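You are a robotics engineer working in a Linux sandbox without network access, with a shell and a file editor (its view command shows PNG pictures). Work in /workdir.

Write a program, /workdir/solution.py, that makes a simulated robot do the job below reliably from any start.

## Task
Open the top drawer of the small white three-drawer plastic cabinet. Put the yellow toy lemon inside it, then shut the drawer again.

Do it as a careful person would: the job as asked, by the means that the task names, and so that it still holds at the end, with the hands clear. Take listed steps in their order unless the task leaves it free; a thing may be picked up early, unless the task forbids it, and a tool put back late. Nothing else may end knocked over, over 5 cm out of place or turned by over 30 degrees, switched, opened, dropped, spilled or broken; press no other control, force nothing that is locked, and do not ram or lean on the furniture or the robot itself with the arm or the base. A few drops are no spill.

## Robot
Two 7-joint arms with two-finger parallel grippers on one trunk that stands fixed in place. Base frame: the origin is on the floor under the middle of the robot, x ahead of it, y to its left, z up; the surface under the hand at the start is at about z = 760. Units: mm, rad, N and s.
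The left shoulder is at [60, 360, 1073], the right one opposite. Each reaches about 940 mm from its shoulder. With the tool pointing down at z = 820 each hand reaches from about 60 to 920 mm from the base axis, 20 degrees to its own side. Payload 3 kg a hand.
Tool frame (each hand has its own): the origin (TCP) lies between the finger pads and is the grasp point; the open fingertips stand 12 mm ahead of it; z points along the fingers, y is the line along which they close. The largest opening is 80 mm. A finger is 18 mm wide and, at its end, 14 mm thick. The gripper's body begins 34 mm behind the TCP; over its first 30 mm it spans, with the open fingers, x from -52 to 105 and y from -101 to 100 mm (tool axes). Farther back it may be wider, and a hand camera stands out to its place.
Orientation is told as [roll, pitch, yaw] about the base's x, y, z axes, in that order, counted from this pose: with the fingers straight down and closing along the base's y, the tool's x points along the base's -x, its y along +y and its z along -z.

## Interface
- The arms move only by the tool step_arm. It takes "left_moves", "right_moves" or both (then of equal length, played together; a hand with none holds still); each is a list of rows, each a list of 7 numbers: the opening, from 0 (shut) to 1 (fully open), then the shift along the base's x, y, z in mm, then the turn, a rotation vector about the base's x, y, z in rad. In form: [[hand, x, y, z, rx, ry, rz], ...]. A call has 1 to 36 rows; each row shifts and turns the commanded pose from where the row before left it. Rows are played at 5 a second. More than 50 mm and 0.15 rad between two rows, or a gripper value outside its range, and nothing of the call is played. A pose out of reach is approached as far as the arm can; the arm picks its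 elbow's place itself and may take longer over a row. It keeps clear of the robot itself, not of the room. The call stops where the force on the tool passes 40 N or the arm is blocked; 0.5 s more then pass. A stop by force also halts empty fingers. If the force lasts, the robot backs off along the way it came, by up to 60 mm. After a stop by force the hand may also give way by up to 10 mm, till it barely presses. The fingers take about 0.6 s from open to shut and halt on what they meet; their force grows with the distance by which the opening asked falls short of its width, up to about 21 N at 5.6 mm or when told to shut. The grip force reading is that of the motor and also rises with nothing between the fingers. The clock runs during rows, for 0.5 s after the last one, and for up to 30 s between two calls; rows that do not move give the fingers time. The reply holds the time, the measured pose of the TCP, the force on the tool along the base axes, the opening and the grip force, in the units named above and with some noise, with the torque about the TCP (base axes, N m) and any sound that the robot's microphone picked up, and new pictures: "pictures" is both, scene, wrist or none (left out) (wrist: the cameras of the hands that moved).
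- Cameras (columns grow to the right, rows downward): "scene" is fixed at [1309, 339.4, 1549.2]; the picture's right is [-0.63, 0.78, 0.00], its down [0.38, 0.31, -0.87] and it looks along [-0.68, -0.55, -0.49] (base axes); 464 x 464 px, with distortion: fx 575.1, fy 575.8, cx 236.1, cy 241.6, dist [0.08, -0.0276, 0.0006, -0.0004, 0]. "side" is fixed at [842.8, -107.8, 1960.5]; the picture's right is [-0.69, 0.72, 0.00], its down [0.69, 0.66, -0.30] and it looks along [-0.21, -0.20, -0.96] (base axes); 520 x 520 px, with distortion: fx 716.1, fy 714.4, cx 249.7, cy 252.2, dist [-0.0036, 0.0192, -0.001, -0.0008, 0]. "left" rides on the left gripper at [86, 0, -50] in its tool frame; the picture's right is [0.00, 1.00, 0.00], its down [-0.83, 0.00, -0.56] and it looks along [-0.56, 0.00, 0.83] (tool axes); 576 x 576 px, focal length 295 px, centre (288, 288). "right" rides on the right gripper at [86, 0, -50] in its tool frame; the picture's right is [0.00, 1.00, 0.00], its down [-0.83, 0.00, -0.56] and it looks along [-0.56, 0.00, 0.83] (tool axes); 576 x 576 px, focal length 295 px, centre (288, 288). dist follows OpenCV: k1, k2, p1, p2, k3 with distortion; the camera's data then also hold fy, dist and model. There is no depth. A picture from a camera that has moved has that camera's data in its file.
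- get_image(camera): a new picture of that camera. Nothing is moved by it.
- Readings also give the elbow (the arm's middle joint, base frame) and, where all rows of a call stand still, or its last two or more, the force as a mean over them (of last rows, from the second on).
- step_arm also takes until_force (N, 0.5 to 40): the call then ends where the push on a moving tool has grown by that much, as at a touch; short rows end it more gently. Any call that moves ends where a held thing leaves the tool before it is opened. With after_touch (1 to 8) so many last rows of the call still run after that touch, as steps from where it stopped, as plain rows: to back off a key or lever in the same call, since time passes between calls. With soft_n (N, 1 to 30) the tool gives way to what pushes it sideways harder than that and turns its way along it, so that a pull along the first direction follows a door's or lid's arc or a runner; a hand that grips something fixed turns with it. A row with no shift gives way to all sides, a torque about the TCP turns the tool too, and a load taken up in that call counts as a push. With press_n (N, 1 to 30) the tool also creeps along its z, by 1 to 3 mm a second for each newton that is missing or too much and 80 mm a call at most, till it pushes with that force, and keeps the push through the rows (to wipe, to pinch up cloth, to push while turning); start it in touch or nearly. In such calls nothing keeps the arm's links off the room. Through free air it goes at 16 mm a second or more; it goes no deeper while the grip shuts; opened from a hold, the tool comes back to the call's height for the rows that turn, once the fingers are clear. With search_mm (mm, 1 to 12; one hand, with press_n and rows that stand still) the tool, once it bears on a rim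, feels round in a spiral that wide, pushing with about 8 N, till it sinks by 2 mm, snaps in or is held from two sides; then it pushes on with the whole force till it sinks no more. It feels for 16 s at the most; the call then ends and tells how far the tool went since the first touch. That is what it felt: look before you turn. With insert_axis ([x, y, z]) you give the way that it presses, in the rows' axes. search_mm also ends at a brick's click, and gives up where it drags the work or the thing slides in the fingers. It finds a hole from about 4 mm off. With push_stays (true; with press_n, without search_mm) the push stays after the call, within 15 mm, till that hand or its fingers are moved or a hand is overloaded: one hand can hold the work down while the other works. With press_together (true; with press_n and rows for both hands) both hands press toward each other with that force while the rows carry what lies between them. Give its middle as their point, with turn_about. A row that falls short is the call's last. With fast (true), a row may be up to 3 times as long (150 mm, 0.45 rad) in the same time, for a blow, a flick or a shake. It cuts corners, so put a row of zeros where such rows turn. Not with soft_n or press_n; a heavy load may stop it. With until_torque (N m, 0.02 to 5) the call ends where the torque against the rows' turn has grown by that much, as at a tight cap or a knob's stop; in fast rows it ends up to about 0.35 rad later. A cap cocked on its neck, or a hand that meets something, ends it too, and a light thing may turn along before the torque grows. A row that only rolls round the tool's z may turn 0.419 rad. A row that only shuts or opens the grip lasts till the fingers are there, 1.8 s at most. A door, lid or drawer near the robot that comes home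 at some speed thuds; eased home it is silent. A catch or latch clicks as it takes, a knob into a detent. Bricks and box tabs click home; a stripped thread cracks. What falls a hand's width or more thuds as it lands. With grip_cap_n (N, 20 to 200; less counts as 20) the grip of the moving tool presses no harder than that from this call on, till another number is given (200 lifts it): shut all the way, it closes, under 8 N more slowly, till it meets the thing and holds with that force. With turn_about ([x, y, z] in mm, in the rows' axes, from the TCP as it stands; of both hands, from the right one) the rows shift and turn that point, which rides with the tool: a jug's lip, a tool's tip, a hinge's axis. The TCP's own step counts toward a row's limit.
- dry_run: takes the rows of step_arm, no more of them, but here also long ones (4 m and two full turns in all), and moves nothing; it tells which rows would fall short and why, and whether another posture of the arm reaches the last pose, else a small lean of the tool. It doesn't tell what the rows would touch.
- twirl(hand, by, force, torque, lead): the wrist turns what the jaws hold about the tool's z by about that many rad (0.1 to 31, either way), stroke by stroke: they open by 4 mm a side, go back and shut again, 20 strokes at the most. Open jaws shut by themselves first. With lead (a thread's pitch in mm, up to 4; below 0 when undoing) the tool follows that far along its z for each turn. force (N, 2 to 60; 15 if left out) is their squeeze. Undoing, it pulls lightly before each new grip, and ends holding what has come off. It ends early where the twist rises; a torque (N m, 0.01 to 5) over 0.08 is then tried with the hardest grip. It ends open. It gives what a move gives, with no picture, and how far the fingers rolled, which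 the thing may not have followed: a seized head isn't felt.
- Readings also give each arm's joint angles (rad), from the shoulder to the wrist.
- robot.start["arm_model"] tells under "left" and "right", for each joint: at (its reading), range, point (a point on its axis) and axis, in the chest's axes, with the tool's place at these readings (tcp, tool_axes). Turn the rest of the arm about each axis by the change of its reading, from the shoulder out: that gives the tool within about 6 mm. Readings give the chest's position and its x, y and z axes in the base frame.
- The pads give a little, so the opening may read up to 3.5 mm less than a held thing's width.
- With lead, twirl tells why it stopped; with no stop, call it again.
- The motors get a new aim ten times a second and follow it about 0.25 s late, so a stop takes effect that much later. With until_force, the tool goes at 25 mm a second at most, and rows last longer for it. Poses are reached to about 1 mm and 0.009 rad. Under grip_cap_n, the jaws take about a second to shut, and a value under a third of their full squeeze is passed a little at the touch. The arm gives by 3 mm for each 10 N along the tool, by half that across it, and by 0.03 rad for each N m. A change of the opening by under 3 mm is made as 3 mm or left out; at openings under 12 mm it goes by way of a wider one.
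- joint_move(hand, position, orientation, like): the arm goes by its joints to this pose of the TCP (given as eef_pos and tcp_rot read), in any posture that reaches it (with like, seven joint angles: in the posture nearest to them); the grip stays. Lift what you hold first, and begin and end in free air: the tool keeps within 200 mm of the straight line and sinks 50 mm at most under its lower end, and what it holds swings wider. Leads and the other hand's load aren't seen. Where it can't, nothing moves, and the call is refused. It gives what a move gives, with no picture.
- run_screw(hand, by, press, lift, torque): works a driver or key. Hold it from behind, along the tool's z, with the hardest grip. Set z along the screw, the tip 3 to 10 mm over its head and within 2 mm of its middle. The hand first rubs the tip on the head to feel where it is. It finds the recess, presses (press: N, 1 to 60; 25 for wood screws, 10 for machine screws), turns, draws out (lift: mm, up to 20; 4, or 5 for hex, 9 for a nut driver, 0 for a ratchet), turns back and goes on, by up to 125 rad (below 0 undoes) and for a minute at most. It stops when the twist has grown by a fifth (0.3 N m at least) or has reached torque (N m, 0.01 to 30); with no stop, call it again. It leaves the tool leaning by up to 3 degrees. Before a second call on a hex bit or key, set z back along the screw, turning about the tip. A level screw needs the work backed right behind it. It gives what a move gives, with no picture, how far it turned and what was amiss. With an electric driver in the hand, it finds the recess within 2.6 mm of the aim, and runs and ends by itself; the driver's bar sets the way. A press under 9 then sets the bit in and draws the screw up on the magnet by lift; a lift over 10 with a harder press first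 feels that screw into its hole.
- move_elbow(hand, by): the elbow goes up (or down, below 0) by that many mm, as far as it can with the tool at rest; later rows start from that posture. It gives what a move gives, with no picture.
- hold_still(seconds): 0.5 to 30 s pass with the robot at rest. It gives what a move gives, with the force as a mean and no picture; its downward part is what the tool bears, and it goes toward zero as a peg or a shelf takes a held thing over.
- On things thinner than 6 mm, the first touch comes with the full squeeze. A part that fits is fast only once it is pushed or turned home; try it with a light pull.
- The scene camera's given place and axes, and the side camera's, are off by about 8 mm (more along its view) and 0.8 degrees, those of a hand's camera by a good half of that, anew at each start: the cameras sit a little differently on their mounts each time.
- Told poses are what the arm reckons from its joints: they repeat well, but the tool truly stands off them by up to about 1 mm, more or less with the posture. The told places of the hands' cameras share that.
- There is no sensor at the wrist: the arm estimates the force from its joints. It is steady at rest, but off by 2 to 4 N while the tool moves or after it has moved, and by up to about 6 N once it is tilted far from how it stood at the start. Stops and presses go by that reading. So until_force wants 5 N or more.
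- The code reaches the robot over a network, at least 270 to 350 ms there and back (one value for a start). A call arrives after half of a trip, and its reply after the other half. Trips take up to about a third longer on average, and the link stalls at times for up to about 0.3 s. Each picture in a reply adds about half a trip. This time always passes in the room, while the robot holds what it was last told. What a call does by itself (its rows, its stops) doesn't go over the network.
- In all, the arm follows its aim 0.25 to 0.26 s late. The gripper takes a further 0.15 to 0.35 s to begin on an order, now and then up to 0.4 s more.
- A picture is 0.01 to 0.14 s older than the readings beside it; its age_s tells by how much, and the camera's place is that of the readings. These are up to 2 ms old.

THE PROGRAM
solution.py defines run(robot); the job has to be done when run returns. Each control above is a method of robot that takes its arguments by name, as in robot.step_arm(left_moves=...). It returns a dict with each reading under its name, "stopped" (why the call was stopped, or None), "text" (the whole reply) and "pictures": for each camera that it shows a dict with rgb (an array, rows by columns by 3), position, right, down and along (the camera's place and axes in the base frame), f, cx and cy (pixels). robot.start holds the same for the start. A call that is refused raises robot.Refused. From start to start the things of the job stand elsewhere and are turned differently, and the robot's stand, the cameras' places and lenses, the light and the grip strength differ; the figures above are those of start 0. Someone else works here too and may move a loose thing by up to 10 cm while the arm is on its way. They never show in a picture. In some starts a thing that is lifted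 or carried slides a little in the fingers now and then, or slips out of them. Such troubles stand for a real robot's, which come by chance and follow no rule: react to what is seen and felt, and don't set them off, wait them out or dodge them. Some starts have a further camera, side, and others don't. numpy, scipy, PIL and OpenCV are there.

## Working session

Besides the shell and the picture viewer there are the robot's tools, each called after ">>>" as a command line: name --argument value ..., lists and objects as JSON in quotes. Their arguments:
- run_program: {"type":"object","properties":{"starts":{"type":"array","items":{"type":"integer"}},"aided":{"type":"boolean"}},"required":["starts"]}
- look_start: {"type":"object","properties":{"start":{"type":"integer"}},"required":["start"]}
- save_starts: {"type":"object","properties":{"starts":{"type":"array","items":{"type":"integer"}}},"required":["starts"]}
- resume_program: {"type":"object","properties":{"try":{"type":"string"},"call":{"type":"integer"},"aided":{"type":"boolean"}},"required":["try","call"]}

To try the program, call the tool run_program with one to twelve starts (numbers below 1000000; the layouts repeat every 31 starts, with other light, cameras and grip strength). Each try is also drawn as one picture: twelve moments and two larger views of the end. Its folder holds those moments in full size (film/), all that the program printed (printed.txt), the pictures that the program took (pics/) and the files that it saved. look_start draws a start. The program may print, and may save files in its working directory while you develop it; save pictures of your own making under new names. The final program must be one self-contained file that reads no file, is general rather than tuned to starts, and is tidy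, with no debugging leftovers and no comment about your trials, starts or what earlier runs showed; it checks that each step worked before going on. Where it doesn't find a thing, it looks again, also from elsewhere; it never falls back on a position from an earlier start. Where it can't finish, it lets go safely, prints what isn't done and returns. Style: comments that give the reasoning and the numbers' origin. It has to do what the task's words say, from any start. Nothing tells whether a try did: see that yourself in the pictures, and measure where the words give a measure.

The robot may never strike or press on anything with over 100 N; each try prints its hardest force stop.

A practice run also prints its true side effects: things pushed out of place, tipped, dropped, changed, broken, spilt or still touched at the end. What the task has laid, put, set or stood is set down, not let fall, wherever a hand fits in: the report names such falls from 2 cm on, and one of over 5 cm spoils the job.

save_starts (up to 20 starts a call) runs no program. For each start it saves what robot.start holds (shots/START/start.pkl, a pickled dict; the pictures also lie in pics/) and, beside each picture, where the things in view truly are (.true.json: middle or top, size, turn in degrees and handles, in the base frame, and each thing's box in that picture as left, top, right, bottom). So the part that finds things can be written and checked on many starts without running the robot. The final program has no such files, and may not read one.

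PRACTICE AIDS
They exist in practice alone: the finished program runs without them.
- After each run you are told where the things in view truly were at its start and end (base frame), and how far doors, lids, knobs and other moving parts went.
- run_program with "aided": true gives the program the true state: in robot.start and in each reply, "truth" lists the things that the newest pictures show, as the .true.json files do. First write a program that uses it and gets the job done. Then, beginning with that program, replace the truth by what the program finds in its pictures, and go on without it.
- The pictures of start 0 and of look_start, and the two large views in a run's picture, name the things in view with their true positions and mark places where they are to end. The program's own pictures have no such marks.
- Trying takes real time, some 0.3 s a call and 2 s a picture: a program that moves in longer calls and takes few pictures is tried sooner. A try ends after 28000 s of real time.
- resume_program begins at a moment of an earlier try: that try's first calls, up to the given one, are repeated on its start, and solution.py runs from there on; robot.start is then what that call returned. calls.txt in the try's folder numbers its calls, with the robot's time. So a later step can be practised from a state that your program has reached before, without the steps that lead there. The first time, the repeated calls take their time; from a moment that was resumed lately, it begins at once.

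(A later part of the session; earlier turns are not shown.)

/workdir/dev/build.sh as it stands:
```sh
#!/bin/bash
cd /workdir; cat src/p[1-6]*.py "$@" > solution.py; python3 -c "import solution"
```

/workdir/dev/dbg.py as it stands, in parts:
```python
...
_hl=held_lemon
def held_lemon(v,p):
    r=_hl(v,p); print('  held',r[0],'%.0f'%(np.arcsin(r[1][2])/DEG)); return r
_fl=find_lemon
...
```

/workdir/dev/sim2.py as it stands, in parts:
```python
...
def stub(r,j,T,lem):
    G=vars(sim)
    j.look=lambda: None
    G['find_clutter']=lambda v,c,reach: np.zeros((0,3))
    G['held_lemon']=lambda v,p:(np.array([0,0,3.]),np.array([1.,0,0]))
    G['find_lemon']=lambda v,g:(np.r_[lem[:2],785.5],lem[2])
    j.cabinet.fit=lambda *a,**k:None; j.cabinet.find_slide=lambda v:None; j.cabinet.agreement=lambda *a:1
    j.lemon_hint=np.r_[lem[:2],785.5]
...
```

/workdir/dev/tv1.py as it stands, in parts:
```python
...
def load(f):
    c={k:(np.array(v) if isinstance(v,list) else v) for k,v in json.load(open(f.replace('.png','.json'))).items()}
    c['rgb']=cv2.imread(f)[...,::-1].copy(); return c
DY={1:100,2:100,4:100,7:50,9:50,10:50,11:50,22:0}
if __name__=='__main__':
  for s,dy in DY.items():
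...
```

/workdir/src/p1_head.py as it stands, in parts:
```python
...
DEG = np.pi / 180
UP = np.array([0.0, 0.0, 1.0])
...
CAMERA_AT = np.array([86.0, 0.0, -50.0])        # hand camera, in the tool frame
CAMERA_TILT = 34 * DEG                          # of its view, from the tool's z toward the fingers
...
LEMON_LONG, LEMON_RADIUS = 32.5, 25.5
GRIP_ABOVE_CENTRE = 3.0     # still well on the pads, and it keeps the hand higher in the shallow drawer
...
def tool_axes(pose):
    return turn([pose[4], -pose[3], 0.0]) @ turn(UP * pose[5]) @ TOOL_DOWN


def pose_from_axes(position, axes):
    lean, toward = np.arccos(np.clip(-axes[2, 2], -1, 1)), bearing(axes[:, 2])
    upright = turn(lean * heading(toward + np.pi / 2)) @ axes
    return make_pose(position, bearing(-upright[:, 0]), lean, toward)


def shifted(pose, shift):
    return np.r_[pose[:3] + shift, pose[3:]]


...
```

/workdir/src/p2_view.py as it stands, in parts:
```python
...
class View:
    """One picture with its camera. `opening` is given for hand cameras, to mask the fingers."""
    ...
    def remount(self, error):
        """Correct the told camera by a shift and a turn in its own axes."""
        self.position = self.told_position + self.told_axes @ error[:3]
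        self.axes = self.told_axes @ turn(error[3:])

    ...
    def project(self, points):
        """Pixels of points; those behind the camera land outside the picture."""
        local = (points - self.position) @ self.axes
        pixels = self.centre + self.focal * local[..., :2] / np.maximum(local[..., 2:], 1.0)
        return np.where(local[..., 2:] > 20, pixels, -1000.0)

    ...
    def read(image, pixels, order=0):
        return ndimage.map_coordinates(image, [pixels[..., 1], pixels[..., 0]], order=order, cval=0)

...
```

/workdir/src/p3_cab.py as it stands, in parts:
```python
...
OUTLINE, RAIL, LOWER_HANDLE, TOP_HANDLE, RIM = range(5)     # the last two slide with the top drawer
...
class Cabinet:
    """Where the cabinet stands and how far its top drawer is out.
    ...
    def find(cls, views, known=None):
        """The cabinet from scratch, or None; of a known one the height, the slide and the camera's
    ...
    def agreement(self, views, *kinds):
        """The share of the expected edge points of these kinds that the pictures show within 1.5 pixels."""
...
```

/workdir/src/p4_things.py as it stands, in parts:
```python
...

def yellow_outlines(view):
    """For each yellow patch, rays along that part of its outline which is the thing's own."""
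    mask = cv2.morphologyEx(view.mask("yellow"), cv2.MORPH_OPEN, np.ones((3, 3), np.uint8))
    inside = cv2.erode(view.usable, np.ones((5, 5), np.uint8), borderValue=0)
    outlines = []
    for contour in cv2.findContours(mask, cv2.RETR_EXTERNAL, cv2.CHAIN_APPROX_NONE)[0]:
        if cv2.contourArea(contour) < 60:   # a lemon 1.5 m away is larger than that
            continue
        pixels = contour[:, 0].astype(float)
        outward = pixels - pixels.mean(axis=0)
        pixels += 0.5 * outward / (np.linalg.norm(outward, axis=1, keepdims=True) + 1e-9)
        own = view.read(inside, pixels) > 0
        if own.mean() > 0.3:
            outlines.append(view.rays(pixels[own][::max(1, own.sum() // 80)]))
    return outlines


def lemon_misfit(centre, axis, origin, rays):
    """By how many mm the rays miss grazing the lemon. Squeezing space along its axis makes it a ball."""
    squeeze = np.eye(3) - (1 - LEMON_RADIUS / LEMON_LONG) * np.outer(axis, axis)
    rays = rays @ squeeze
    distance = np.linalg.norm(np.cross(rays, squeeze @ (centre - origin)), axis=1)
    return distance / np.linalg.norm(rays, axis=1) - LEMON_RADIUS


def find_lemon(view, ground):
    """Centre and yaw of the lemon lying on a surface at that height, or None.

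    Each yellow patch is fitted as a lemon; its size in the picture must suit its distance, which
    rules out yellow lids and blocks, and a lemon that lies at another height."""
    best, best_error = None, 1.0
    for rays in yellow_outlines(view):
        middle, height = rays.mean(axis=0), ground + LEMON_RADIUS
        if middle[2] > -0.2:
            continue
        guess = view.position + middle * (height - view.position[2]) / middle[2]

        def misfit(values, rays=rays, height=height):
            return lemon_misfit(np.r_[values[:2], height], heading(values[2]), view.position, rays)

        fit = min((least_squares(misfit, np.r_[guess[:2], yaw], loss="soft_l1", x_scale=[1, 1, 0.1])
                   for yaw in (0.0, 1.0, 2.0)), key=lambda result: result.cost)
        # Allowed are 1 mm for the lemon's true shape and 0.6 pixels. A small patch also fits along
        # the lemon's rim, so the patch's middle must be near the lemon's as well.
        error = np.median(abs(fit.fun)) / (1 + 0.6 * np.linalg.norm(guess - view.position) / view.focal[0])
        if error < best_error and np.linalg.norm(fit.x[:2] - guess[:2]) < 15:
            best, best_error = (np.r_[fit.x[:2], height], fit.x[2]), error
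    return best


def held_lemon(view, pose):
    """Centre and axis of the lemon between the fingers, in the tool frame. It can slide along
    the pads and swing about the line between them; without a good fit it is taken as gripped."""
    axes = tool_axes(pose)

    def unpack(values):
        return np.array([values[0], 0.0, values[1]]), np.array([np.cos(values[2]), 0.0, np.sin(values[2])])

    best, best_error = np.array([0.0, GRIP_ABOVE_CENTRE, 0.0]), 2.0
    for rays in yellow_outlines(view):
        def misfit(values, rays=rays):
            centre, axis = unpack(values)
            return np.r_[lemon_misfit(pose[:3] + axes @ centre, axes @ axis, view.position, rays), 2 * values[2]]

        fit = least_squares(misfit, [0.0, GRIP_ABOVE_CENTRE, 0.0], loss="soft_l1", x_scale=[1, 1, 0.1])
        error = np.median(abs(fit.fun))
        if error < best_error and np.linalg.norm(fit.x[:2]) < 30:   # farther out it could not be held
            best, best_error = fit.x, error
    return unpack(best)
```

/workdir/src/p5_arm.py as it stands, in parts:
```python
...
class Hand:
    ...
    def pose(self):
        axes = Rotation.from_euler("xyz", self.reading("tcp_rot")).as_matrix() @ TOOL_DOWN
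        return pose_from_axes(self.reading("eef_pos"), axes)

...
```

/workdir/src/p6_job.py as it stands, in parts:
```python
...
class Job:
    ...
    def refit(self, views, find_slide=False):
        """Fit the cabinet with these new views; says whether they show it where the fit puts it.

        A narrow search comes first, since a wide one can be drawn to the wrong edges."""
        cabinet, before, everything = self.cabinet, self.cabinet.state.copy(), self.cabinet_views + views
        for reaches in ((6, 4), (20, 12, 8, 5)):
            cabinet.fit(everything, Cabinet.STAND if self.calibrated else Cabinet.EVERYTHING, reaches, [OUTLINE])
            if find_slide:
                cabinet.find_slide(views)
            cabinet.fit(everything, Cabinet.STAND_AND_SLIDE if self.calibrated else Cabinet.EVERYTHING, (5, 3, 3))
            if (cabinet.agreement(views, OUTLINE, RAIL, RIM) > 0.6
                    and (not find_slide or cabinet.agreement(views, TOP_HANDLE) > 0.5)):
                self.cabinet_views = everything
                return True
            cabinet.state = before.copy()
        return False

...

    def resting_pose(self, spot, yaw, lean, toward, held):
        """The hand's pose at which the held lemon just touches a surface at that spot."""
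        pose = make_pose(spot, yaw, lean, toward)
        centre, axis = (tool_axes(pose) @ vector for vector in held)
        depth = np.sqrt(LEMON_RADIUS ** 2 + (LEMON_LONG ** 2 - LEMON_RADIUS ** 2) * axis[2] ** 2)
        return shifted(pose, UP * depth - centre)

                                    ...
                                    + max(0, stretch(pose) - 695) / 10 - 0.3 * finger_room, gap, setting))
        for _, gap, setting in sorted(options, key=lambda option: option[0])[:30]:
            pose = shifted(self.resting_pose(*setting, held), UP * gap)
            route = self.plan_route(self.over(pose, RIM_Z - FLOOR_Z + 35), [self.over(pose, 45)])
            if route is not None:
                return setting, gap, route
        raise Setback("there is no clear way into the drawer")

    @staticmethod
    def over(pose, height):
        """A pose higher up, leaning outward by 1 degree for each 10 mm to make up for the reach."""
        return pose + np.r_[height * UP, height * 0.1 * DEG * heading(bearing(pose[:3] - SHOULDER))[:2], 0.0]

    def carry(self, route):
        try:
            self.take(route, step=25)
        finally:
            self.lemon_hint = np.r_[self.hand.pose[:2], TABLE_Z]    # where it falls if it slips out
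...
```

View /workdir/v/a.png

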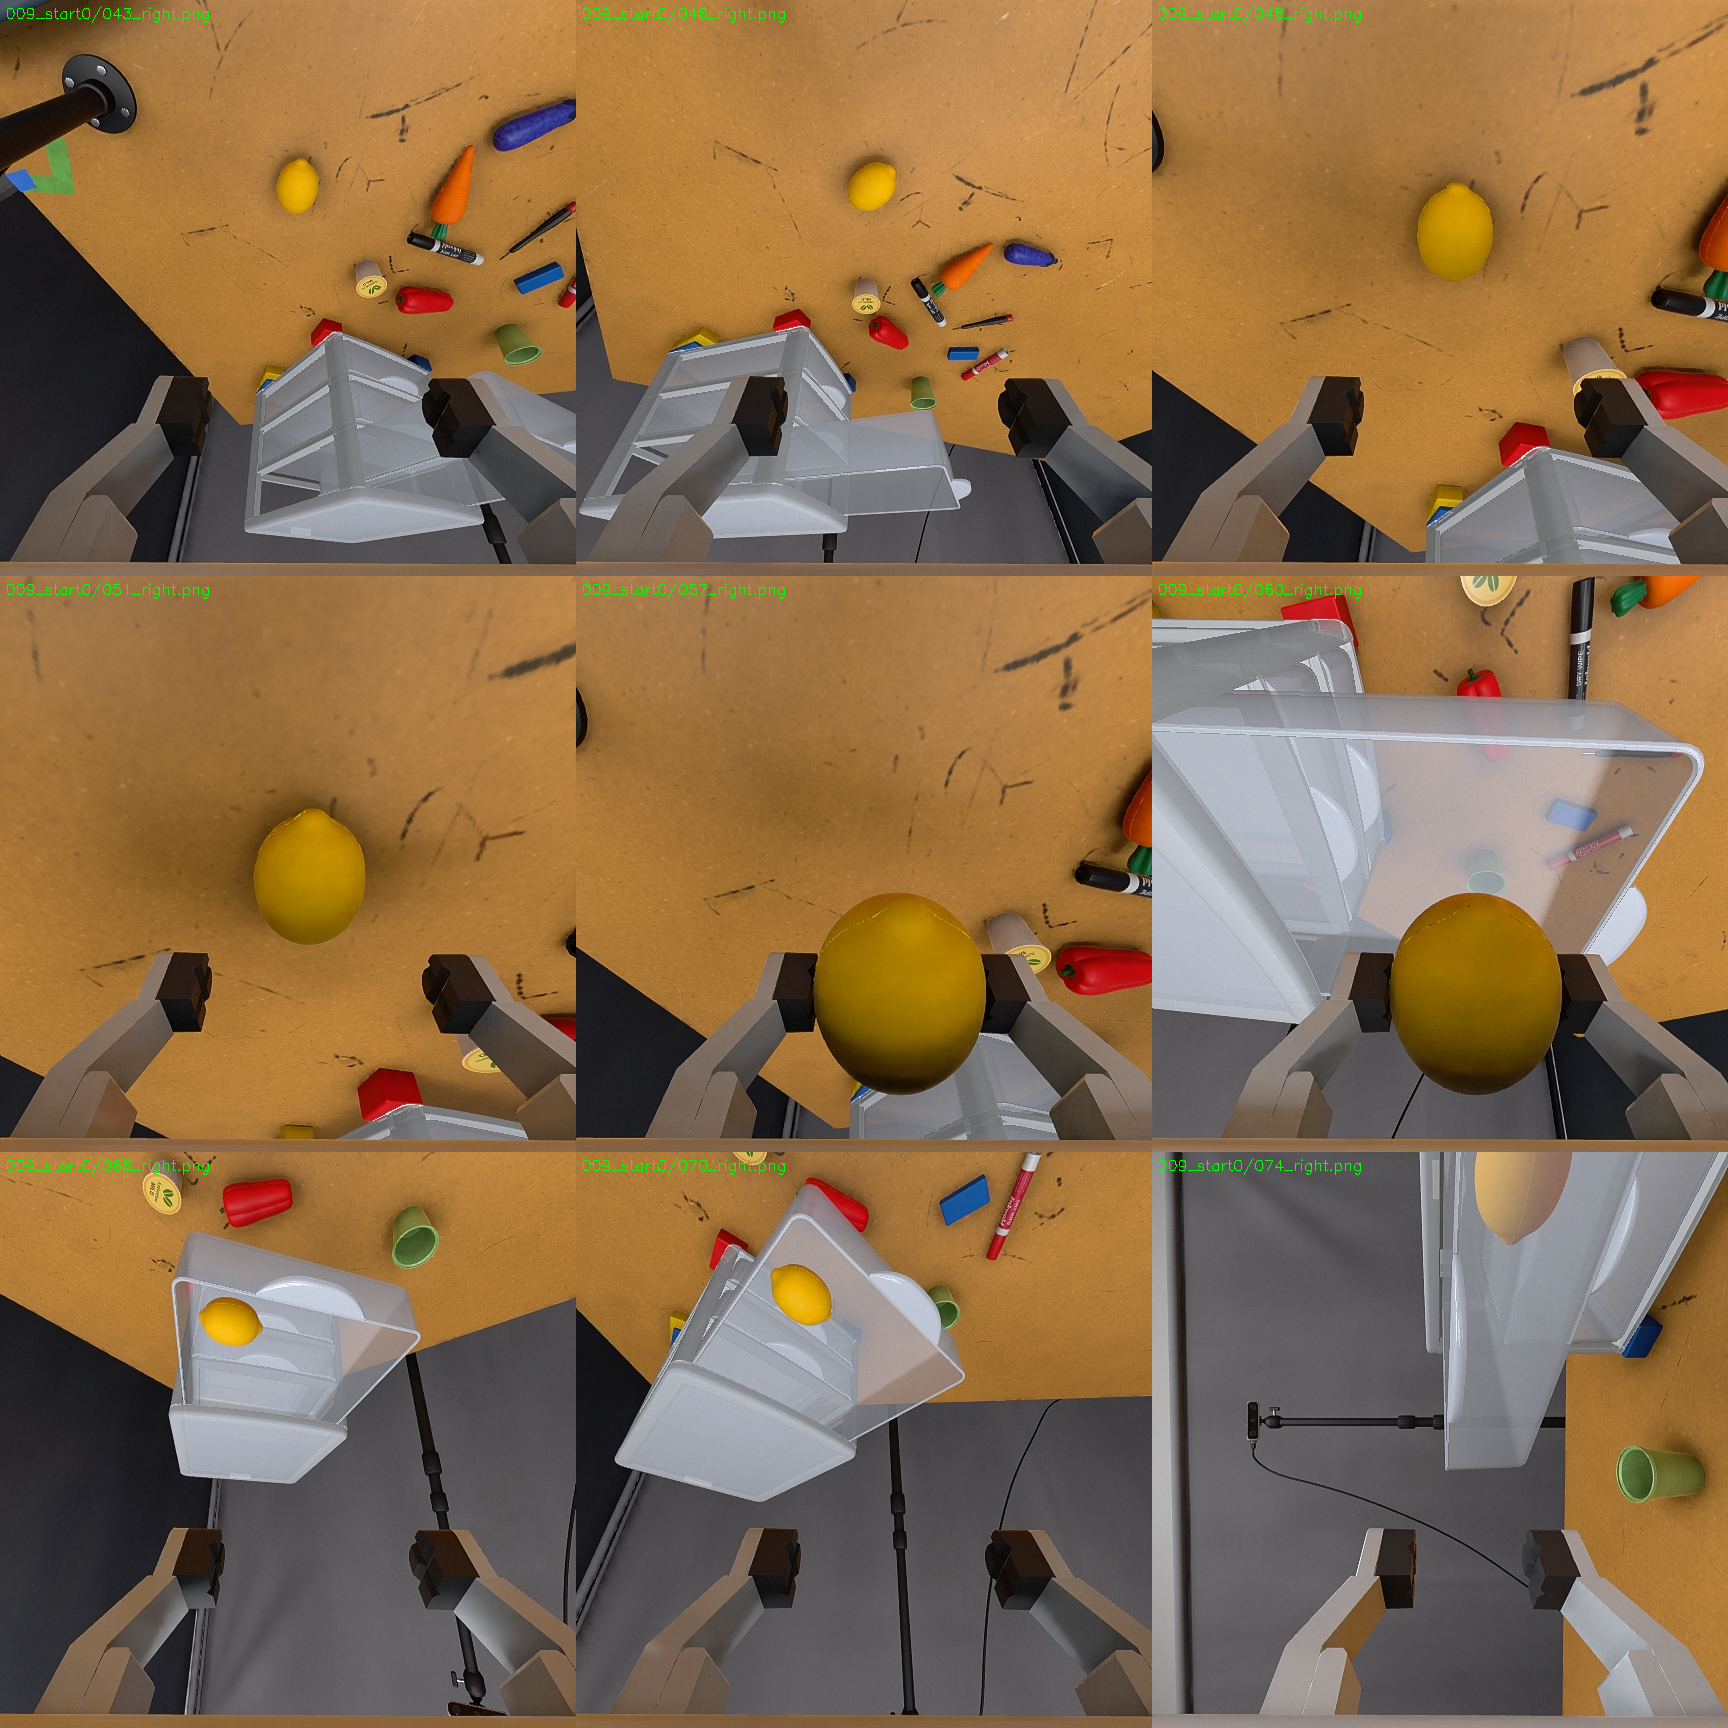

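```bash
cd /workdir/dev && cat > t5.py <<'E'
from tv1 import *
for n in ('057','060'):
    v=View(load(f'/workdir/runs/009_start0/pics/{n}_right.png'),50); print(v.table)
    for r in list(range(310,332,3))+[350,400,450,480,500,508,512,515,518,521,525]:
        c=v.colour[r,322:327].mean(0); print(r,c.round(),'%.2f %.2f'%(c[1]/c[0],c[2]/c[0]),end=' | ')
    print()
for s in (18,2,4,29,8,13,25):
    d=pickle.load(open(f'/workdir/shots/{s}/start.pkl','rb')); v=View(d['pictures']['right'],80)
    T={t['name']:t for f in glob.glob(f'/workdir/shots/{s}/pics/*.true.json') for t in json.load(open(f))['things']}
    p=v.project(np.array(T['toy lemon']['centre'])).round().astype(int)
    if 10<p[1]<560:
        c=v.colour[p[1]-8:p[1]+8,p[0]-8:p[0]+8].reshape(-1,3); print(s,v.table.round(),(v.table/v.table[0])[1:],np.median(c,0).round(),np.percentile(c[:,2]/c[:,0],[10,50,90]))
E
python3 t5.py
```

```text
[158.97 111.27  50.13]
310 [166. 117.  54.] 0.70 0.33 | 313 [167. 117.  54.] 0.70 0.33 | 316 [163. 108.  41.] 0.67 0.25 | 319 [143.  85.   5.] 0.59 0.03 | 322 [143.  88.   0.] 0.62 0.00 | 325 [149.  96.   1.] 0.64 0.00 | 328 [155. 104.   1.] 0.67 0.01 | 331 [158. 109.   1.] 0.69 0.00 | 350 [181. 136.   1.] 0.75 0.01 | 400 [170. 126.   0.] 0.74 0.00 | 450 [142. 106.   1.] 0.75 0.00 | 480 [84. 60.  0.] 0.71 0.00 | 500 [51. 32.  4.] 0.62 0.07 | 508 [26. 15.  3.] 0.60 0.11 | 512 [29. 18.  5.] 0.61 0.16 | 515 [41. 27.  7.] 0.64 0.17 | 518 [79. 66. 48.] 0.84 0.61 | 521 [123. 120. 124.] 0.98 1.01 | 525 [123. 121. 124.] 0.98 1.01 | 
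[180.9  126.01  63.26]
310 [156. 166. 167.] 1.07 1.07 | 313 [158. 169. 168.] 1.07 1.06 | 316 [166. 148. 129.] 0.89 0.78 | 319 [146.  84.   8.] 0.58 0.06 | 322 [146.  87.   1.] 0.60 0.01 | 325 [146.  91.   1.] 0.62 0.01 | 328 [147.  95.   1.] 0.65 0.00 | 331 [148.  97.   0.] 0.66 0.00 | 350 [154. 112.   0.] 0.73 0.00 | 400 [146. 105.   0.] 0.72 0.00 | 450 [115.  84.   0.] 0.73 0.00 | 480 [79. 56.  0.] 0.71 0.00 | 500 [47. 27.  3.] 0.58 0.06 | 508 [40. 25.  5.] 0.61 0.13 | 512 [42. 27.  9.] 0.65 0.22 | 515 [46. 30. 14.] 0.66 0.30 | 518 [54. 44. 36.] 0.82 0.66 | 521 [87. 84. 87.] 0.96 1.00 | 525 [87. 84. 88.] 0.96 1.01 | 
18 [254. 188.  86.] [0.74 0.34] [255. 255.  51.] [0.05 0.2  0.3 ]
2 [243. 166.  79.] [0.68 0.33] [255. 223.  52.] [0.1  0.2  0.28]
4 [164. 120.  54.] [0.73 0.33] [221. 175.   1.] [0.   0.01 0.02]
29 [208. 139.  62.] [0.67 0.3 ] [254. 194.   2.] [0.   0.01 0.07]
8 [204. 138.  56.] [0.68 0.28] [252. 180.   1.] [0.   0.   0.03]
13 [219. 148.  66.] [0.68 0.3 ] [255. 207.  19.] [0.01 0.08 0.16]
25 [199. 131.  52.] [0.66 0.26] [255. 185.   1.] [0.   0.   0.02]
```

```bash
cd /workdir/src && python3 - <<'E'
s=open('p4_things.py').read()
a=s.index("def yellow_outlines"); b=s.index("def lemon_misfit")
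s=s[:a]+'''def patch_outlines(view, mask, usable):
    """For each patch of the mask, rays along that part of its outline which is in the usable picture."""
    mask = cv2.morphologyEx(mask, cv2.MORPH_OPEN, np.ones((3, 3), np.uint8))
    inside = cv2.erode(usable, np.ones((5, 5), np.uint8), borderValue=0)
    outlines = []
    for contour in cv2.findContours(mask, cv2.RETR_EXTERNAL, cv2.CHAIN_APPROX_NONE)[0]:
        if cv2.contourArea(contour) < 60:   # a lemon 1.5 m away is larger than that
            continue
        pixels = contour[:, 0].astype(float)
        outward = pixels - pixels.mean(axis=0)      # the true outline is half a pixel farther out
        pixels += 0.5 * outward / (np.linalg.norm(outward, axis=1, keepdims=True) + 1e-9)
        own = view.read(inside, pixels) > 0
        if own.mean() > 0.3:
            outlines.append(view.rays(pixels[own][::max(1, own.sum() // 80)]))
    return outlines


'''+s[b:]
s=s.replace('''    for rays in yellow_outlines(view):
        middle''','''    for rays in patch_outlines(view, view.mask("yellow"), view.usable):
        middle''')
a=s.index("def held_lemon")
s=s[:a]+'''def held_lemon(view, pose):
    """The centre of the lemon between the fingers, in the tool frame; without a good fit it is
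    taken to be as it was gripped. In the hand's shade it is told by having no blue in it."""
    red, green, blue = np.moveaxis(view.colour, 2, 0)
    mask = view.mask("yellow") | ((blue < 0.17 * red) & (green > 0.54 * red) & (red > 15))
    axes, gripped = tool_axes(pose), np.array([0.0, 0.0, GRIP_ABOVE_CENTRE])
    best, best_error = gripped, 2.0
    for rays in patch_outlines(view, mask, np.ones_like(mask)):
        fit = least_squares(lambda centre, rays=rays: lemon_misfit(pose[:3] + axes @ centre, axes[:, 0], view.position, rays),
                            gripped, loss="cauchy")
        error = np.median(abs(fit.fun))
        if error < best_error and np.linalg.norm(fit.x) < 30:   # farther out it could not be held
            best, best_error = fit.x, error
    return best


'''
open('p4_things.py','w').write(s)
s=open('p6_job.py').read()
s=s.replace("cabinet.agreement(views, OUTLINE, RAIL, RIM) > 0.6","cabinet.agreement(views, OUTLINE, RIM) > 0.6")
s=s.replace('''        centre, axis = (tool_axes(pose) @ vector for vector in held)
        depth = np.sqrt(LEMON_RADIUS ** 2 + (LEMON_LONG ** 2 - LEMON_RADIUS ** 2) * axis[2] ** 2)
        return shifted(pose, UP * depth - centre)''','''        return shifted(pose, UP * LEMON_RADIUS - tool_axes(pose) @ held)''')
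s=s.replace("    def resting_pose(self, spot","    @staticmethod\n    def resting_pose(spot")
open('p6_job.py','w').write(s)
s=open('../dev/dbg.py').read()
s=s.replace("print('  held',r[0],'%.0f'%(np.arcsin(r[1][2])/DEG))","print('  held',r)")
open('../dev/dbg.py','w').write(s)
for f in ('../dev/sim2.py',):
    s=open(f).read().replace("(np.array([0,0,3.]),np.array([1.,0,0]))","np.array([0,0,3.])"); open(f,'w').write(s)
s=open('../dev/tv1.py').read().replace("p[1-3]*","p[1-5]*"); open('../dev/tv1.py','w').write(s)
E
cd ../dev; cat > t6.py <<'E'
from tv1 import *
fs=sorted(glob.glob('/workdir/runs/009_start0/pics/*right.png'))
V=[View(load(f),80 if i<6 else 36) for i,f in enumerate(fs[:8])]
c=Cabinet.find(V[:4]); c.fit(V[:6],c.EVERYTHING,(8,5),[OUTLINE]); c.fit(V[:8],c.EVERYTHING,(5,3,3)); print(c.state)
s,co=np.sin(CAMERA_TILT),np.cos(CAMERA_TILT); T=np.array([[0,1,0],[-co,0,-s],[-s,0,co]])
for n in ('057','060'):
    v=View(load(f'/workdir/runs/009_start0/pics/{n}_right.png'),50); R=v.told_axes@T; pose=pose_from_axes(v.told_position-R@CAMERA_AT,R); v.remount(c.mount)
    print(pose,held_lemon(v,pose))
E
python3 t6.py; cd ..; dev/build.sh dev/dbg.py
```

```text
[1052.12 -388.1  1046.41    2.3     0.    -13.74   -0.53    3.39   -0.01    0.     -0.01]
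[ 571.17 -365.1   919.59    0.     -0.     -0.38] [ 0.13 -2.89  8.3 ]
[ 820.91 -225.97 1096.08    0.17    0.03    0.73] [-0.67 -2.73  8.77]
```

```bash
cd /workdir/dev; cat > t7.py <<'E'
from tv1 import *
fs=sorted(glob.glob('/workdir/runs/009_start0/pics/*right.png')); print([f[-13:-10] for f in fs[:10]])
V=[View(load(f),80 if i<6 else 36) for i,f in enumerate(fs[:8])]
c=Cabinet.find(V[:4]); 
def p(t): print(t,c.state[:3],'%.2f'%(c.yaw/DEG),c.mount[:3],c.mount[3:]/DEG,[round(100*c.agreement(V[6:],k)) for k in range(5)])
p('find')
c.fit(V[:6],c.EVERYTHING,(8,5),[OUTLINE]); p('outl')
for r in (5,3,3,3,3,3,3,5,5,3,3): c.fit(V[:8],c.EVERYTHING,(r,)); p(r)
E
python3 t7.py
```

```text
['000', '005', '007', '011', '014', '016', '022', '026', '037', '039']
find [1052.04 -387.47 1048.79] 131.90 [-11.68   2.1    1.91] [-0.27  0.12 -0.41] [45, 14, 3, 0, 0]
outl [1050.82 -389.36 1047.42] 132.02 [-15.48   0.5    2.52] [-0.29  0.24 -0.43] [25, 7, 3, 0, 0]
5 [1052.03 -388.11 1046.56] 132.01 [-13.93  -0.37   3.31] [-0.34  0.25 -0.41] [44, 13, 22, 0, 0]
3 [1052.12 -387.96 1046.57] 131.96 [-13.57  -0.35   3.29] [-0.33  0.23 -0.4 ] [44, 18, 22, 0, 0]
3 [1052.12 -388.1  1046.41] 131.96 [-13.74  -0.53   3.39] [-0.34  0.24 -0.4 ] [44, 18, 15, 0, 0]
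3 [1052.11 -387.95 1046.56] 131.95 [-13.56  -0.39   3.29] [-0.34  0.23 -0.4 ] [44, 18, 19, 0, 0]
3 [1052.12 -388.09 1046.41] 131.96 [-13.74  -0.53   3.38] [-0.34  0.24 -0.4 ] [44, 18, 15, 0, 0]
3 [1052.11 -387.95 1046.56] 131.95 [-13.56  -0.39   3.29] [-0.34  0.23 -0.4 ] [44, 18, 19, 0, 0]
3 [1052.12 -388.09 1046.41] 131.96 [-13.74  -0.53   3.38] [-0.34  0.24 -0.4 ] [44, 18, 15, 0, 0]
5 [1052.09 -388.84 1045.69] 132.02 [-14.71  -1.21   3.89] [-0.36  0.27 -0.39] [39, 32, 16, 0, 0]
5 [1052.13 -388.97 1045.45] 132.02 [-14.85  -1.45   4.07] [-0.37  0.27 -0.38] [38, 35, 20, 0, 0]
3 [1052.13 -388.85 1045.43] 131.99 [-14.57  -1.43   4.01] [-0.36  0.25 -0.38] [38, 30, 20, 0, 0]
3 [1052.13 -388.93 1045.31] 131.99 [-14.65  -1.54   4.07] [-0.36  0.25 -0.38] [38, 38, 20, 0, 0]
```

```bash
cd /workdir/dev; sed -i 's/p\[1-5\]\*/p[1-6]*/' tv1.py; cat > t6.py <<'E'
from tv1 import *
sn,co=np.sin(CAMERA_TILT),np.cos(CAMERA_TILT); TT=np.array([[0,1,0],[-co,0,-sn],[-sn,0,co]])
def posev(v): R=v.told_axes@TT; return pose_from_axes(v.told_position-R@CAMERA_AT,R)
def calib(run):
    fs=sorted(glob.glob(f'/workdir/runs/{run}/pics/*right.png'))
    V=[View(load(f),80 if i<6 else 36) for i,f in enumerate(fs[:8])]
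    j=Job.__new__(Job); j.cabinet=Cabinet.find(V[:4]); j.cabinet_views=V[:4]; j.calibrated=False
    j.refit(V[4:6],True); j.refit(V[6:7]); j.refit(V[7:8]); return j,V,fs
if __name__=='__main__':
  j,V,fs=calib('009_start0'); c=j.cabinet; print(c.state)
  for n in ('057','060'):
    v=View(load(f'/workdir/runs/009_start0/pics/{n}_right.png'),50); v.remount(c.mount)
    print(posev(v),held_lemon(v,posev(v)))
E
python3 t6.py
```

```text
[1052.11 -385.36 1049.68    2.3     0.    -10.73    2.39    1.41   -0.      0.     -0.01]
[ 571.17 -365.1   919.59    0.     -0.     -0.38] [-1.13  0.1   5.13]
[ 820.91 -225.97 1096.08    0.17    0.03    0.73] [-1.94  0.25  5.6 ]
```

>>> run_program --starts '[4,29,18]'

```text
start 4: the program ran to its end; ended at 216 s after 74 calls; force stops 0; side effects: none; picture: runs/010_start4/film.png
truly, at the start (base frame, mm): top plastic drawer middle [1052.0, -284.0, 976.0], slid to 0.0 (shut 0.0, open 210.0); toy lemon middle [519.0, -340.0, 785.0], turned 117.0 degrees; top plastic drawer inside top [1020.0, -248.0, 963.0], turned -138.0 degrees; side depth camera middle [441.0, -437.0, 1262.0], turned to 27.0 degrees (shut 0.0, open 55.0); camera pan head middle [423.0, -452.0, 1215.0], turned to -0.0 degrees (shut 0.0, open 35.0); pan lock knob middle [430.0, -473.0, 1212.0], turned to 0.0 degrees (shut 0.0, open 90.0); side camera plug middle [466.0, -462.0, 1231.0], turned -90.0 degrees; side camera cable middle [406.0, -528.0, 922.0]; memory stick middle [339.0, -379.0, 839.0], turned -90.0 degrees; small screwdriver middle [736.0, 47.0, 767.0], turned -43.0 degrees; recorder cable plug middle [334.0, -439.0, 839.0], turned -90.0 degrees; toy eggplant middle [572.0, 3.0, 776.0], turned -81.0 degrees; recorder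 power switch middle [279.0, -379.0, 824.0], turned to -11.0 degrees (shut -11.0, open 11.0); marker middle [841.0, 145.0, 769.0], turned -7.0 degrees; flat wooden bar middle [830.0, 76.0, 767.0], turned -63.0 degrees
truly, at the end (base frame, mm): top plastic drawer middle [1051.0, -283.0, 976.0], slid to 0.0 (shut 0.0, open 210.0); toy lemon middle [983.0, -256.0, 988.0], turned 45.0 degrees; top plastic drawer inside top [1019.0, -247.0, 963.0], turned -138.0 degrees; side depth camera middle [441.0, -437.0, 1262.0], turned to 27.0 degrees (shut 0.0, open 55.0); camera pan head middle [423.0, -452.0, 1215.0], turned to -0.0 degrees (shut 0.0, open 35.0); side camera plug middle [466.0, -462.0, 1231.0], turned -90.0 degrees; pan lock knob middle [430.0, -473.0, 1212.0], turned to 0.0 degrees (shut 0.0, open 90.0)
truly, parts that move: top plastic drawer slides from 0 (shut) to 210 (open) mm: 0 at the start, 0 to 196.1 on the way, 0 at the end; side depth camera turns from 0 (shut) to 55 (open) degrees: 27 at the start, 27 to 27 on the way, 27 at the end; camera pan head turns from 0 (shut) to 35 (open) degrees: -0 at the start, -0 to -0 on the way, -0 at the end; pan lock knob turns from 0 (shut) to 90 (open) degrees: 0 at the start, 0 to 0 on the way, 0 at the end; recorder power switch turns from -11 (shut) to 11 (open) degrees: -11 at the start, -11 to -11 on the way, -11 at the end; middle plastic drawer slides from 0 (shut) to 210 (open) mm: 0 at the start, 0 to 0 on the way, 0 at the end; bottom plastic drawer slides from 0 (shut) to 210 (open) mm: 0 at the start, 0 to 0 on the way, 0 at the end; record button slides from 0 (shut) to 2 (open) mm: -0 at the start, -0 to -0 on the way, -0 at the end
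  t16 posture [ 90. -23. -47. 188. -38. 112.  71.] err [-6.  1.  5.  0.  1. -0. -1.]
 L 512.5,-344.8,786,116; L 512.8,-342.2,786,114; L -; L 515.1,-341.9,786,117;  survey [1051.1 -289.3 1043.7] pole [[ 430. -455.]] lemon [ 515.1 -341.9  785.5] 2.8s
  fit [1051.8 -288.8 1044.5] 132.01 s0.0 [91, 100, 67, 80, 0] True
  t31 grip 36.0 36.3 [ 828.9 -150.7 1200.7] [1.  0.9 0.9]
  fit [1051.6 -286.  1048.3] 131.95 s0.0 [97, 100, 65, 0, 0] True
  fit [1051.7 -286.  1048.3] 131.93 s0.0 [100, 100, 46, 0, 0] True
  t52 grip 0 6.5 [ 933.  -154.  1022.5] [0.  1.7 2.8]
  t65 grip 36.0 36.5 [ 801.    -7.2 1022.7] [ 0.9 -0.2  0.4]
  fit [1051.3 -285.6 1048.3] 131.71 s195.3 [87, 100, 98, 70, 100] True
The top drawer is 195.3 mm out.
  t83 grip 72.0 72.6 [ 738.3  -50.3 1255.5] [-0.3  0.3  1.9]
 L 516.8,-340.4,786,117; L 516.5,-340.7,786,115;  grasp [ 515.8 -339.4  788.1] [ 12.6 -27.2 114.8] 1 30 1.4s
 L 518.0,-341.3,786,117; L 517.6,-341.1,786,116;  t123 grip 0 50.0 [ 516.9 -340.2  787.7] [-0.3  1.5  1.2]
  held [3.1 0.7 0.4]
  place [272.3  66.  -87. ] [401.7   5.   17.1] gap 12.6 2 78 1.1s
  held [1.  0.3 0.6]
  t149 grip 63.0 63.1 [ 824.1 -125.   999.9] [ 0.1 -0.1  1.9]
  fit [1051.2 -285.6 1048.3] 131.72 s195.3 [84, 83, 43, 77, 100] True
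 L 852.1,-113.6,987,86;The lemon lies in the drawer.
  t164 grip 36.0 35.9 [ 741.   -50.3 1254.4] [0.2 0.4 0. ]
  fit [1051.3 -285.6 1048.3] 131.72 s195.3 [88, 50, 47, 0, 0] True
  fit [1051.2 -285.6 1048.3] 131.72 s195.3 [90, 0, 33, 0, 0] True
  t185 grip 0 6.5 [ 803.8   -7.3 1022.6] [-0.5  0.7  2.6]
  t198 grip 36.0 36.5 [ 934.3 -153.7 1022.6] [0.  1.3 0.3]
  fit [1050.4 -284.8 1048.3] 131.94 s-1.6 [89, 100, 67, 97, 0] True
The top drawer is -1.6 mm out.
Done: the lemon is in the top drawer and the drawer is shut.

start 29: the program ran to its end; ended at 206 s after 71 calls; force stops 0; side effects: none; picture: runs/010_start29/film.png
truly, at the start (base frame, mm): top plastic drawer middle [1052.0, -334.0, 976.0], slid to 0.0 (shut 0.0, open 210.0); toy lemon middle [504.0, -388.0, 785.0], turned -2.0 degrees; side depth camera middle [441.0, -487.0, 1262.0], turned to 27.0 degrees (shut 0.0, open 55.0); camera pan head middle [423.0, -502.0, 1215.0], turned to -0.0 degrees (shut 0.0, open 35.0); side camera plug middle [466.0, -512.0, 1231.0], turned -90.0 degrees; pan lock knob middle [430.0, -523.0, 1212.0], turned to 0.0 degrees (shut 0.0, open 90.0); side camera cable middle [406.0, -578.0, 922.0]; memory stick middle [339.0, -429.0, 839.0], turned -90.0 degrees; recorder cable plug middle [334.0, -489.0, 839.0], turned -90.0 degrees; recorder power switch middle [279.0, -429.0, 824.0], turned to -11.0 degrees (shut -11.0, open 11.0)
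truly, at the end (base frame, mm): top plastic drawer middle [1052.0, -334.0, 976.0], slid to 0.7 (shut 0.0, open 210.0); toy lemon middle [954.0, -324.0, 988.0], turned 29.0 degrees; top plastic drawer inside top [1020.0, -298.0, 963.0], turned -138.0 degrees; side depth camera middle [441.0, -487.0, 1262.0], turned to 27.0 degrees (shut 0.0, open 55.0); camera pan head middle [423.0, -502.0, 1215.0], turned to -0.0 degrees (shut 0.0, open 35.0); side camera plug middle [466.0, -512.0, 1231.0], turned -90.0 degrees; pan lock knob middle [430.0, -523.0, 1212.0], turned to 0.0 degrees (shut 0.0, open 90.0)
truly, parts that move: top plastic drawer slides from 0 (shut) to 210 (open) mm: 0 at the start, 0 to 197.6 on the way, 0.7 at the end; side depth camera turns from 0 (shut) to 55 (open) degrees: 27 at the start, 27 to 27 on the way, 27 at the end; camera pan head turns from 0 (shut) to 35 (open) degrees: -0 at the start, -0 to -0 on the way, -0 at the end; pan lock knob turns from 0 (shut) to 90 (open) degrees: 0 at the start, 0 to 0 on the way, 0 at the end; recorder power switch turns from -11 (shut) to 11 (open) degrees: -11 at the start, -11 to -11 on the way, -11 at the end; middle plastic drawer slides from 0 (shut) to 210 (open) mm: 0 at the start, 0 to 0.2 on the way, 0.2 at the end; bottom plastic drawer slides from 0 (shut) to 210 (open) mm: 0 at the start, 0 to 0 on the way, 0 at the end; record button slides from 0 (shut) to 2 (open) mm: -0 at the start, -0 to -0 on the way, -0 at the end
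 L 505.0,-386.8,786,179; L 505.7,-387.2,786,178; L -; L 503.8,-388.8,786,2;  survey [1054.2 -333.6 1051.9] pole [[ 435. -500.]] lemon [ 503.8 -388.8  785.5] 2.5s
  t20 posture [ 77.  46. -25. 104. -30. 152. 125.] err [-1.  0.  1. -1. -0.  1. -0.]
  fit [1053.9 -335.2 1053.1] 131.91 s0.0 [92, 100, 72, 73, 0] True
  t30 grip 36.0 36.2 [ 833.3 -193.7 1208.3] [-0.7  0.6 -1.3]
  t32 posture [  4.  49.  28. 124. -37.  91.  45.] err [ 1. -0. -2.  0.  0. -0.  0.]
  fit [1053.9 -335.2 1051.2] 131.90 s0.0 [95, 100, 72, 0, 0] True
  fit [1053.9 -335.2 1051.2] 131.92 s0.0 [100, 100, 73, 0, 0] True
  t47 grip 0 6.5 [ 935.3 -203.3 1024.6] [ 0.4  1.6 -0.7]
  t59 grip 36.0 35.6 [ 802.8  -55.9 1024.6] [ 0.5  1.3 -0.3]
  fit [1054.  -335.5 1051.2] 131.79 s196.5 [91, 88, 100, 70, 100] True
The top drawer is 196.5 mm out.
  t77 grip 72.0 71.6 [ 741.4  -99.7 1258.8] [ 0.9  0.7 -0.9]
 L 505.2,-388.1,786,178; L 505.2,-387.8,786,179;  grasp [ 505.2 -387.8  788.5] [ 0.  0. 11.] 3 69 1.3s
 L 504.7,-388.4,786,180; L 505.2,-388.5,786,178;  t114 grip 0 51.0 [ 505.4 -388.2  788. ] [-0.8  0.2  0. ]
  held [-0.5  0.5  3.3]
  place [273.5  66.  -87. ] [401.8   0.   13.6] gap 5.2 3 128 1.9s
  held [-1.7  0.3  3.5]
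  t141 grip 63.0 62.9 [ 822.6 -176.7  998.7] [-1.  -0.1 -0.3]
  fit [1054.2 -335.4 1051.2] 131.80 s196.7 [92, 78, 80, 73, 100] True
 L 824.2,-178.6,990,16;The lemon lies in the drawer.
  t157 grip 36.0 35.9 [ 743.  -100.1 1257.7] [-0.2  0.4 -0.4]
  fit [1054.1 -335.3 1051.2] 131.81 s196.6 [85, 47, 63, 0, 0] True
  fit [1054.1 -335.3 1051.2] 131.81 s196.6 [76, 0, 20, 0, 0] True
  t174 grip 0 6.5 [ 804.8  -57.4 1024.4] [ 1.5  0.9 -1.5]
  t186 grip 36.0 35.4 [ 937.3 -205.7 1025.1] [ 0.6  0.7 -1.3]
  fit [1054.3 -335.7 1051.2] 131.97 s0.5 [92, 99, 63, 90, 0] True
The top drawer is 0.5 mm out.
Done: the lemon is in the top drawer and the drawer is shut.

start 18: the program ran to its end; ended at 113 s after 46 calls; force stops 0; side effects: none; picture: runs/010_start18/film.png
truly, at the start (base frame, mm): top plastic drawer middle [1052.0, -334.0, 976.0], slid to 0.0 (shut 0.0, open 210.0); toy lemon middle [502.0, -196.0, 785.0], turned -97.0 degrees; top plastic drawer inside top [1020.0, -298.0, 963.0], turned -138.0 degrees; side depth camera middle [441.0, -487.0, 1262.0], turned to 27.0 degrees (shut 0.0, open 55.0); camera pan head middle [423.0, -502.0, 1215.0], turned to -0.0 degrees (shut 0.0, open 35.0); side camera plug middle [466.0, -512.0, 1231.0], turned -90.0 degrees; pan lock knob middle [430.0, -523.0, 1212.0], turned to 0.0 degrees (shut 0.0, open 90.0); side camera cable middle [406.0, -578.0, 922.0]; memory stick middle [339.0, -429.0, 839.0], turned -90.0 degrees; toy eggplant middle [572.0, -47.0, 776.0], turned -81.0 degrees; small screwdriver middle [736.0, -3.0, 767.0], turned -43.0 degrees
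truly, at the end (base frame, mm): top plastic drawer middle [921.0, -188.0, 976.0], slid to 194.5 (shut 0.0, open 210.0); toy lemon middle [502.0, -196.0, 785.0], turned -97.0 degrees; top plastic drawer inside top [889.0, -153.0, 963.0], turned -138.0 degrees; side depth camera middle [441.0, -487.0, 1262.0], turned to 27.0 degrees (shut 0.0, open 55.0); camera pan head middle [423.0, -502.0, 1215.0], turned to -0.0 degrees (shut 0.0, open 35.0); side camera plug middle [466.0, -512.0, 1231.0], turned -90.0 degrees; pan lock knob middle [430.0, -523.0, 1212.0], turned to 0.0 degrees (shut 0.0, open 90.0)
truly, parts that move: top plastic drawer slides from 0 (shut) to 210 (open) mm: 0 at the start, 0 to 194.5 on the way, 194.5 at the end; side depth camera turns from 0 (shut) to 55 (open) degrees: 27 at the start, 27 to 27 on the way, 27 at the end; camera pan head turns from 0 (shut) to 35 (open) degrees: -0 at the start, -0 to -0 on the way, -0 at the end; pan lock knob turns from 0 (shut) to 90 (open) degrees: 0 at the start, 0 to 0 on the way, 0 at the end; middle plastic drawer slides from 0 (shut) to 210 (open) mm: 0 at the start, 0 to 0 on the way, 0 at the end; bottom plastic drawer slides from 0 (shut) to 210 (open) mm: 0 at the start, 0 to 0 on the way, 0 at the end
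  t15 posture [ 91. -23. -48. 188. -38. 112.  70.] err [-5.  1.  5. -0.  1. -0. -1.]
 L 500.4,-196.5,786,82; L 500.5,-196.5,786,83; L -; L -;  survey [1051.5 -335.  1049.6] pole [[ 430. -500.]] lemon [ 500.5 -196.5  785.5] 2.7s
  fit [1052.5 -335.6 1054.4] 131.99 s2.0 [92, 97, 57, 67, 0] True
  t31 grip 36.0 36.6 [ 829.6 -196.1 1206.4] [ 2.  -0.6  0.4]
  fit [1052.3 -335.2 1050.4] 131.93 s2.0 [95, 100, 60, 0, 0] True
  fit [1052.4 -335.1 1050.5] 131.95 s2.0 [100, 100, 40, 0, 0] True
  t50 grip 0 6.4 [ 932.9 -201.5 1023.8] [ 5.  -0.5  2.7]
  t62 grip 36.0 35.4 [ 801.9  -54.8 1023.1] [ 4.7 -1.6  2.7]
  fit [1052.4 -335.1 1050.5] 131.95 s197.8 [90, 76, 60, 50, 74] False
  fit [1050.6 -333.6 1050.5] 131.86 s197.8 [92, 62, 42, 23, 75] False
  fit [1051.4 -334.1 1050.5] 131.96 s197.8 [92, 61, 75, 30, 59] False
Giving up: the cabinet and its top handle could not be measured. Not done: open the top drawer, put the lemon into it, shut the drawer.
```

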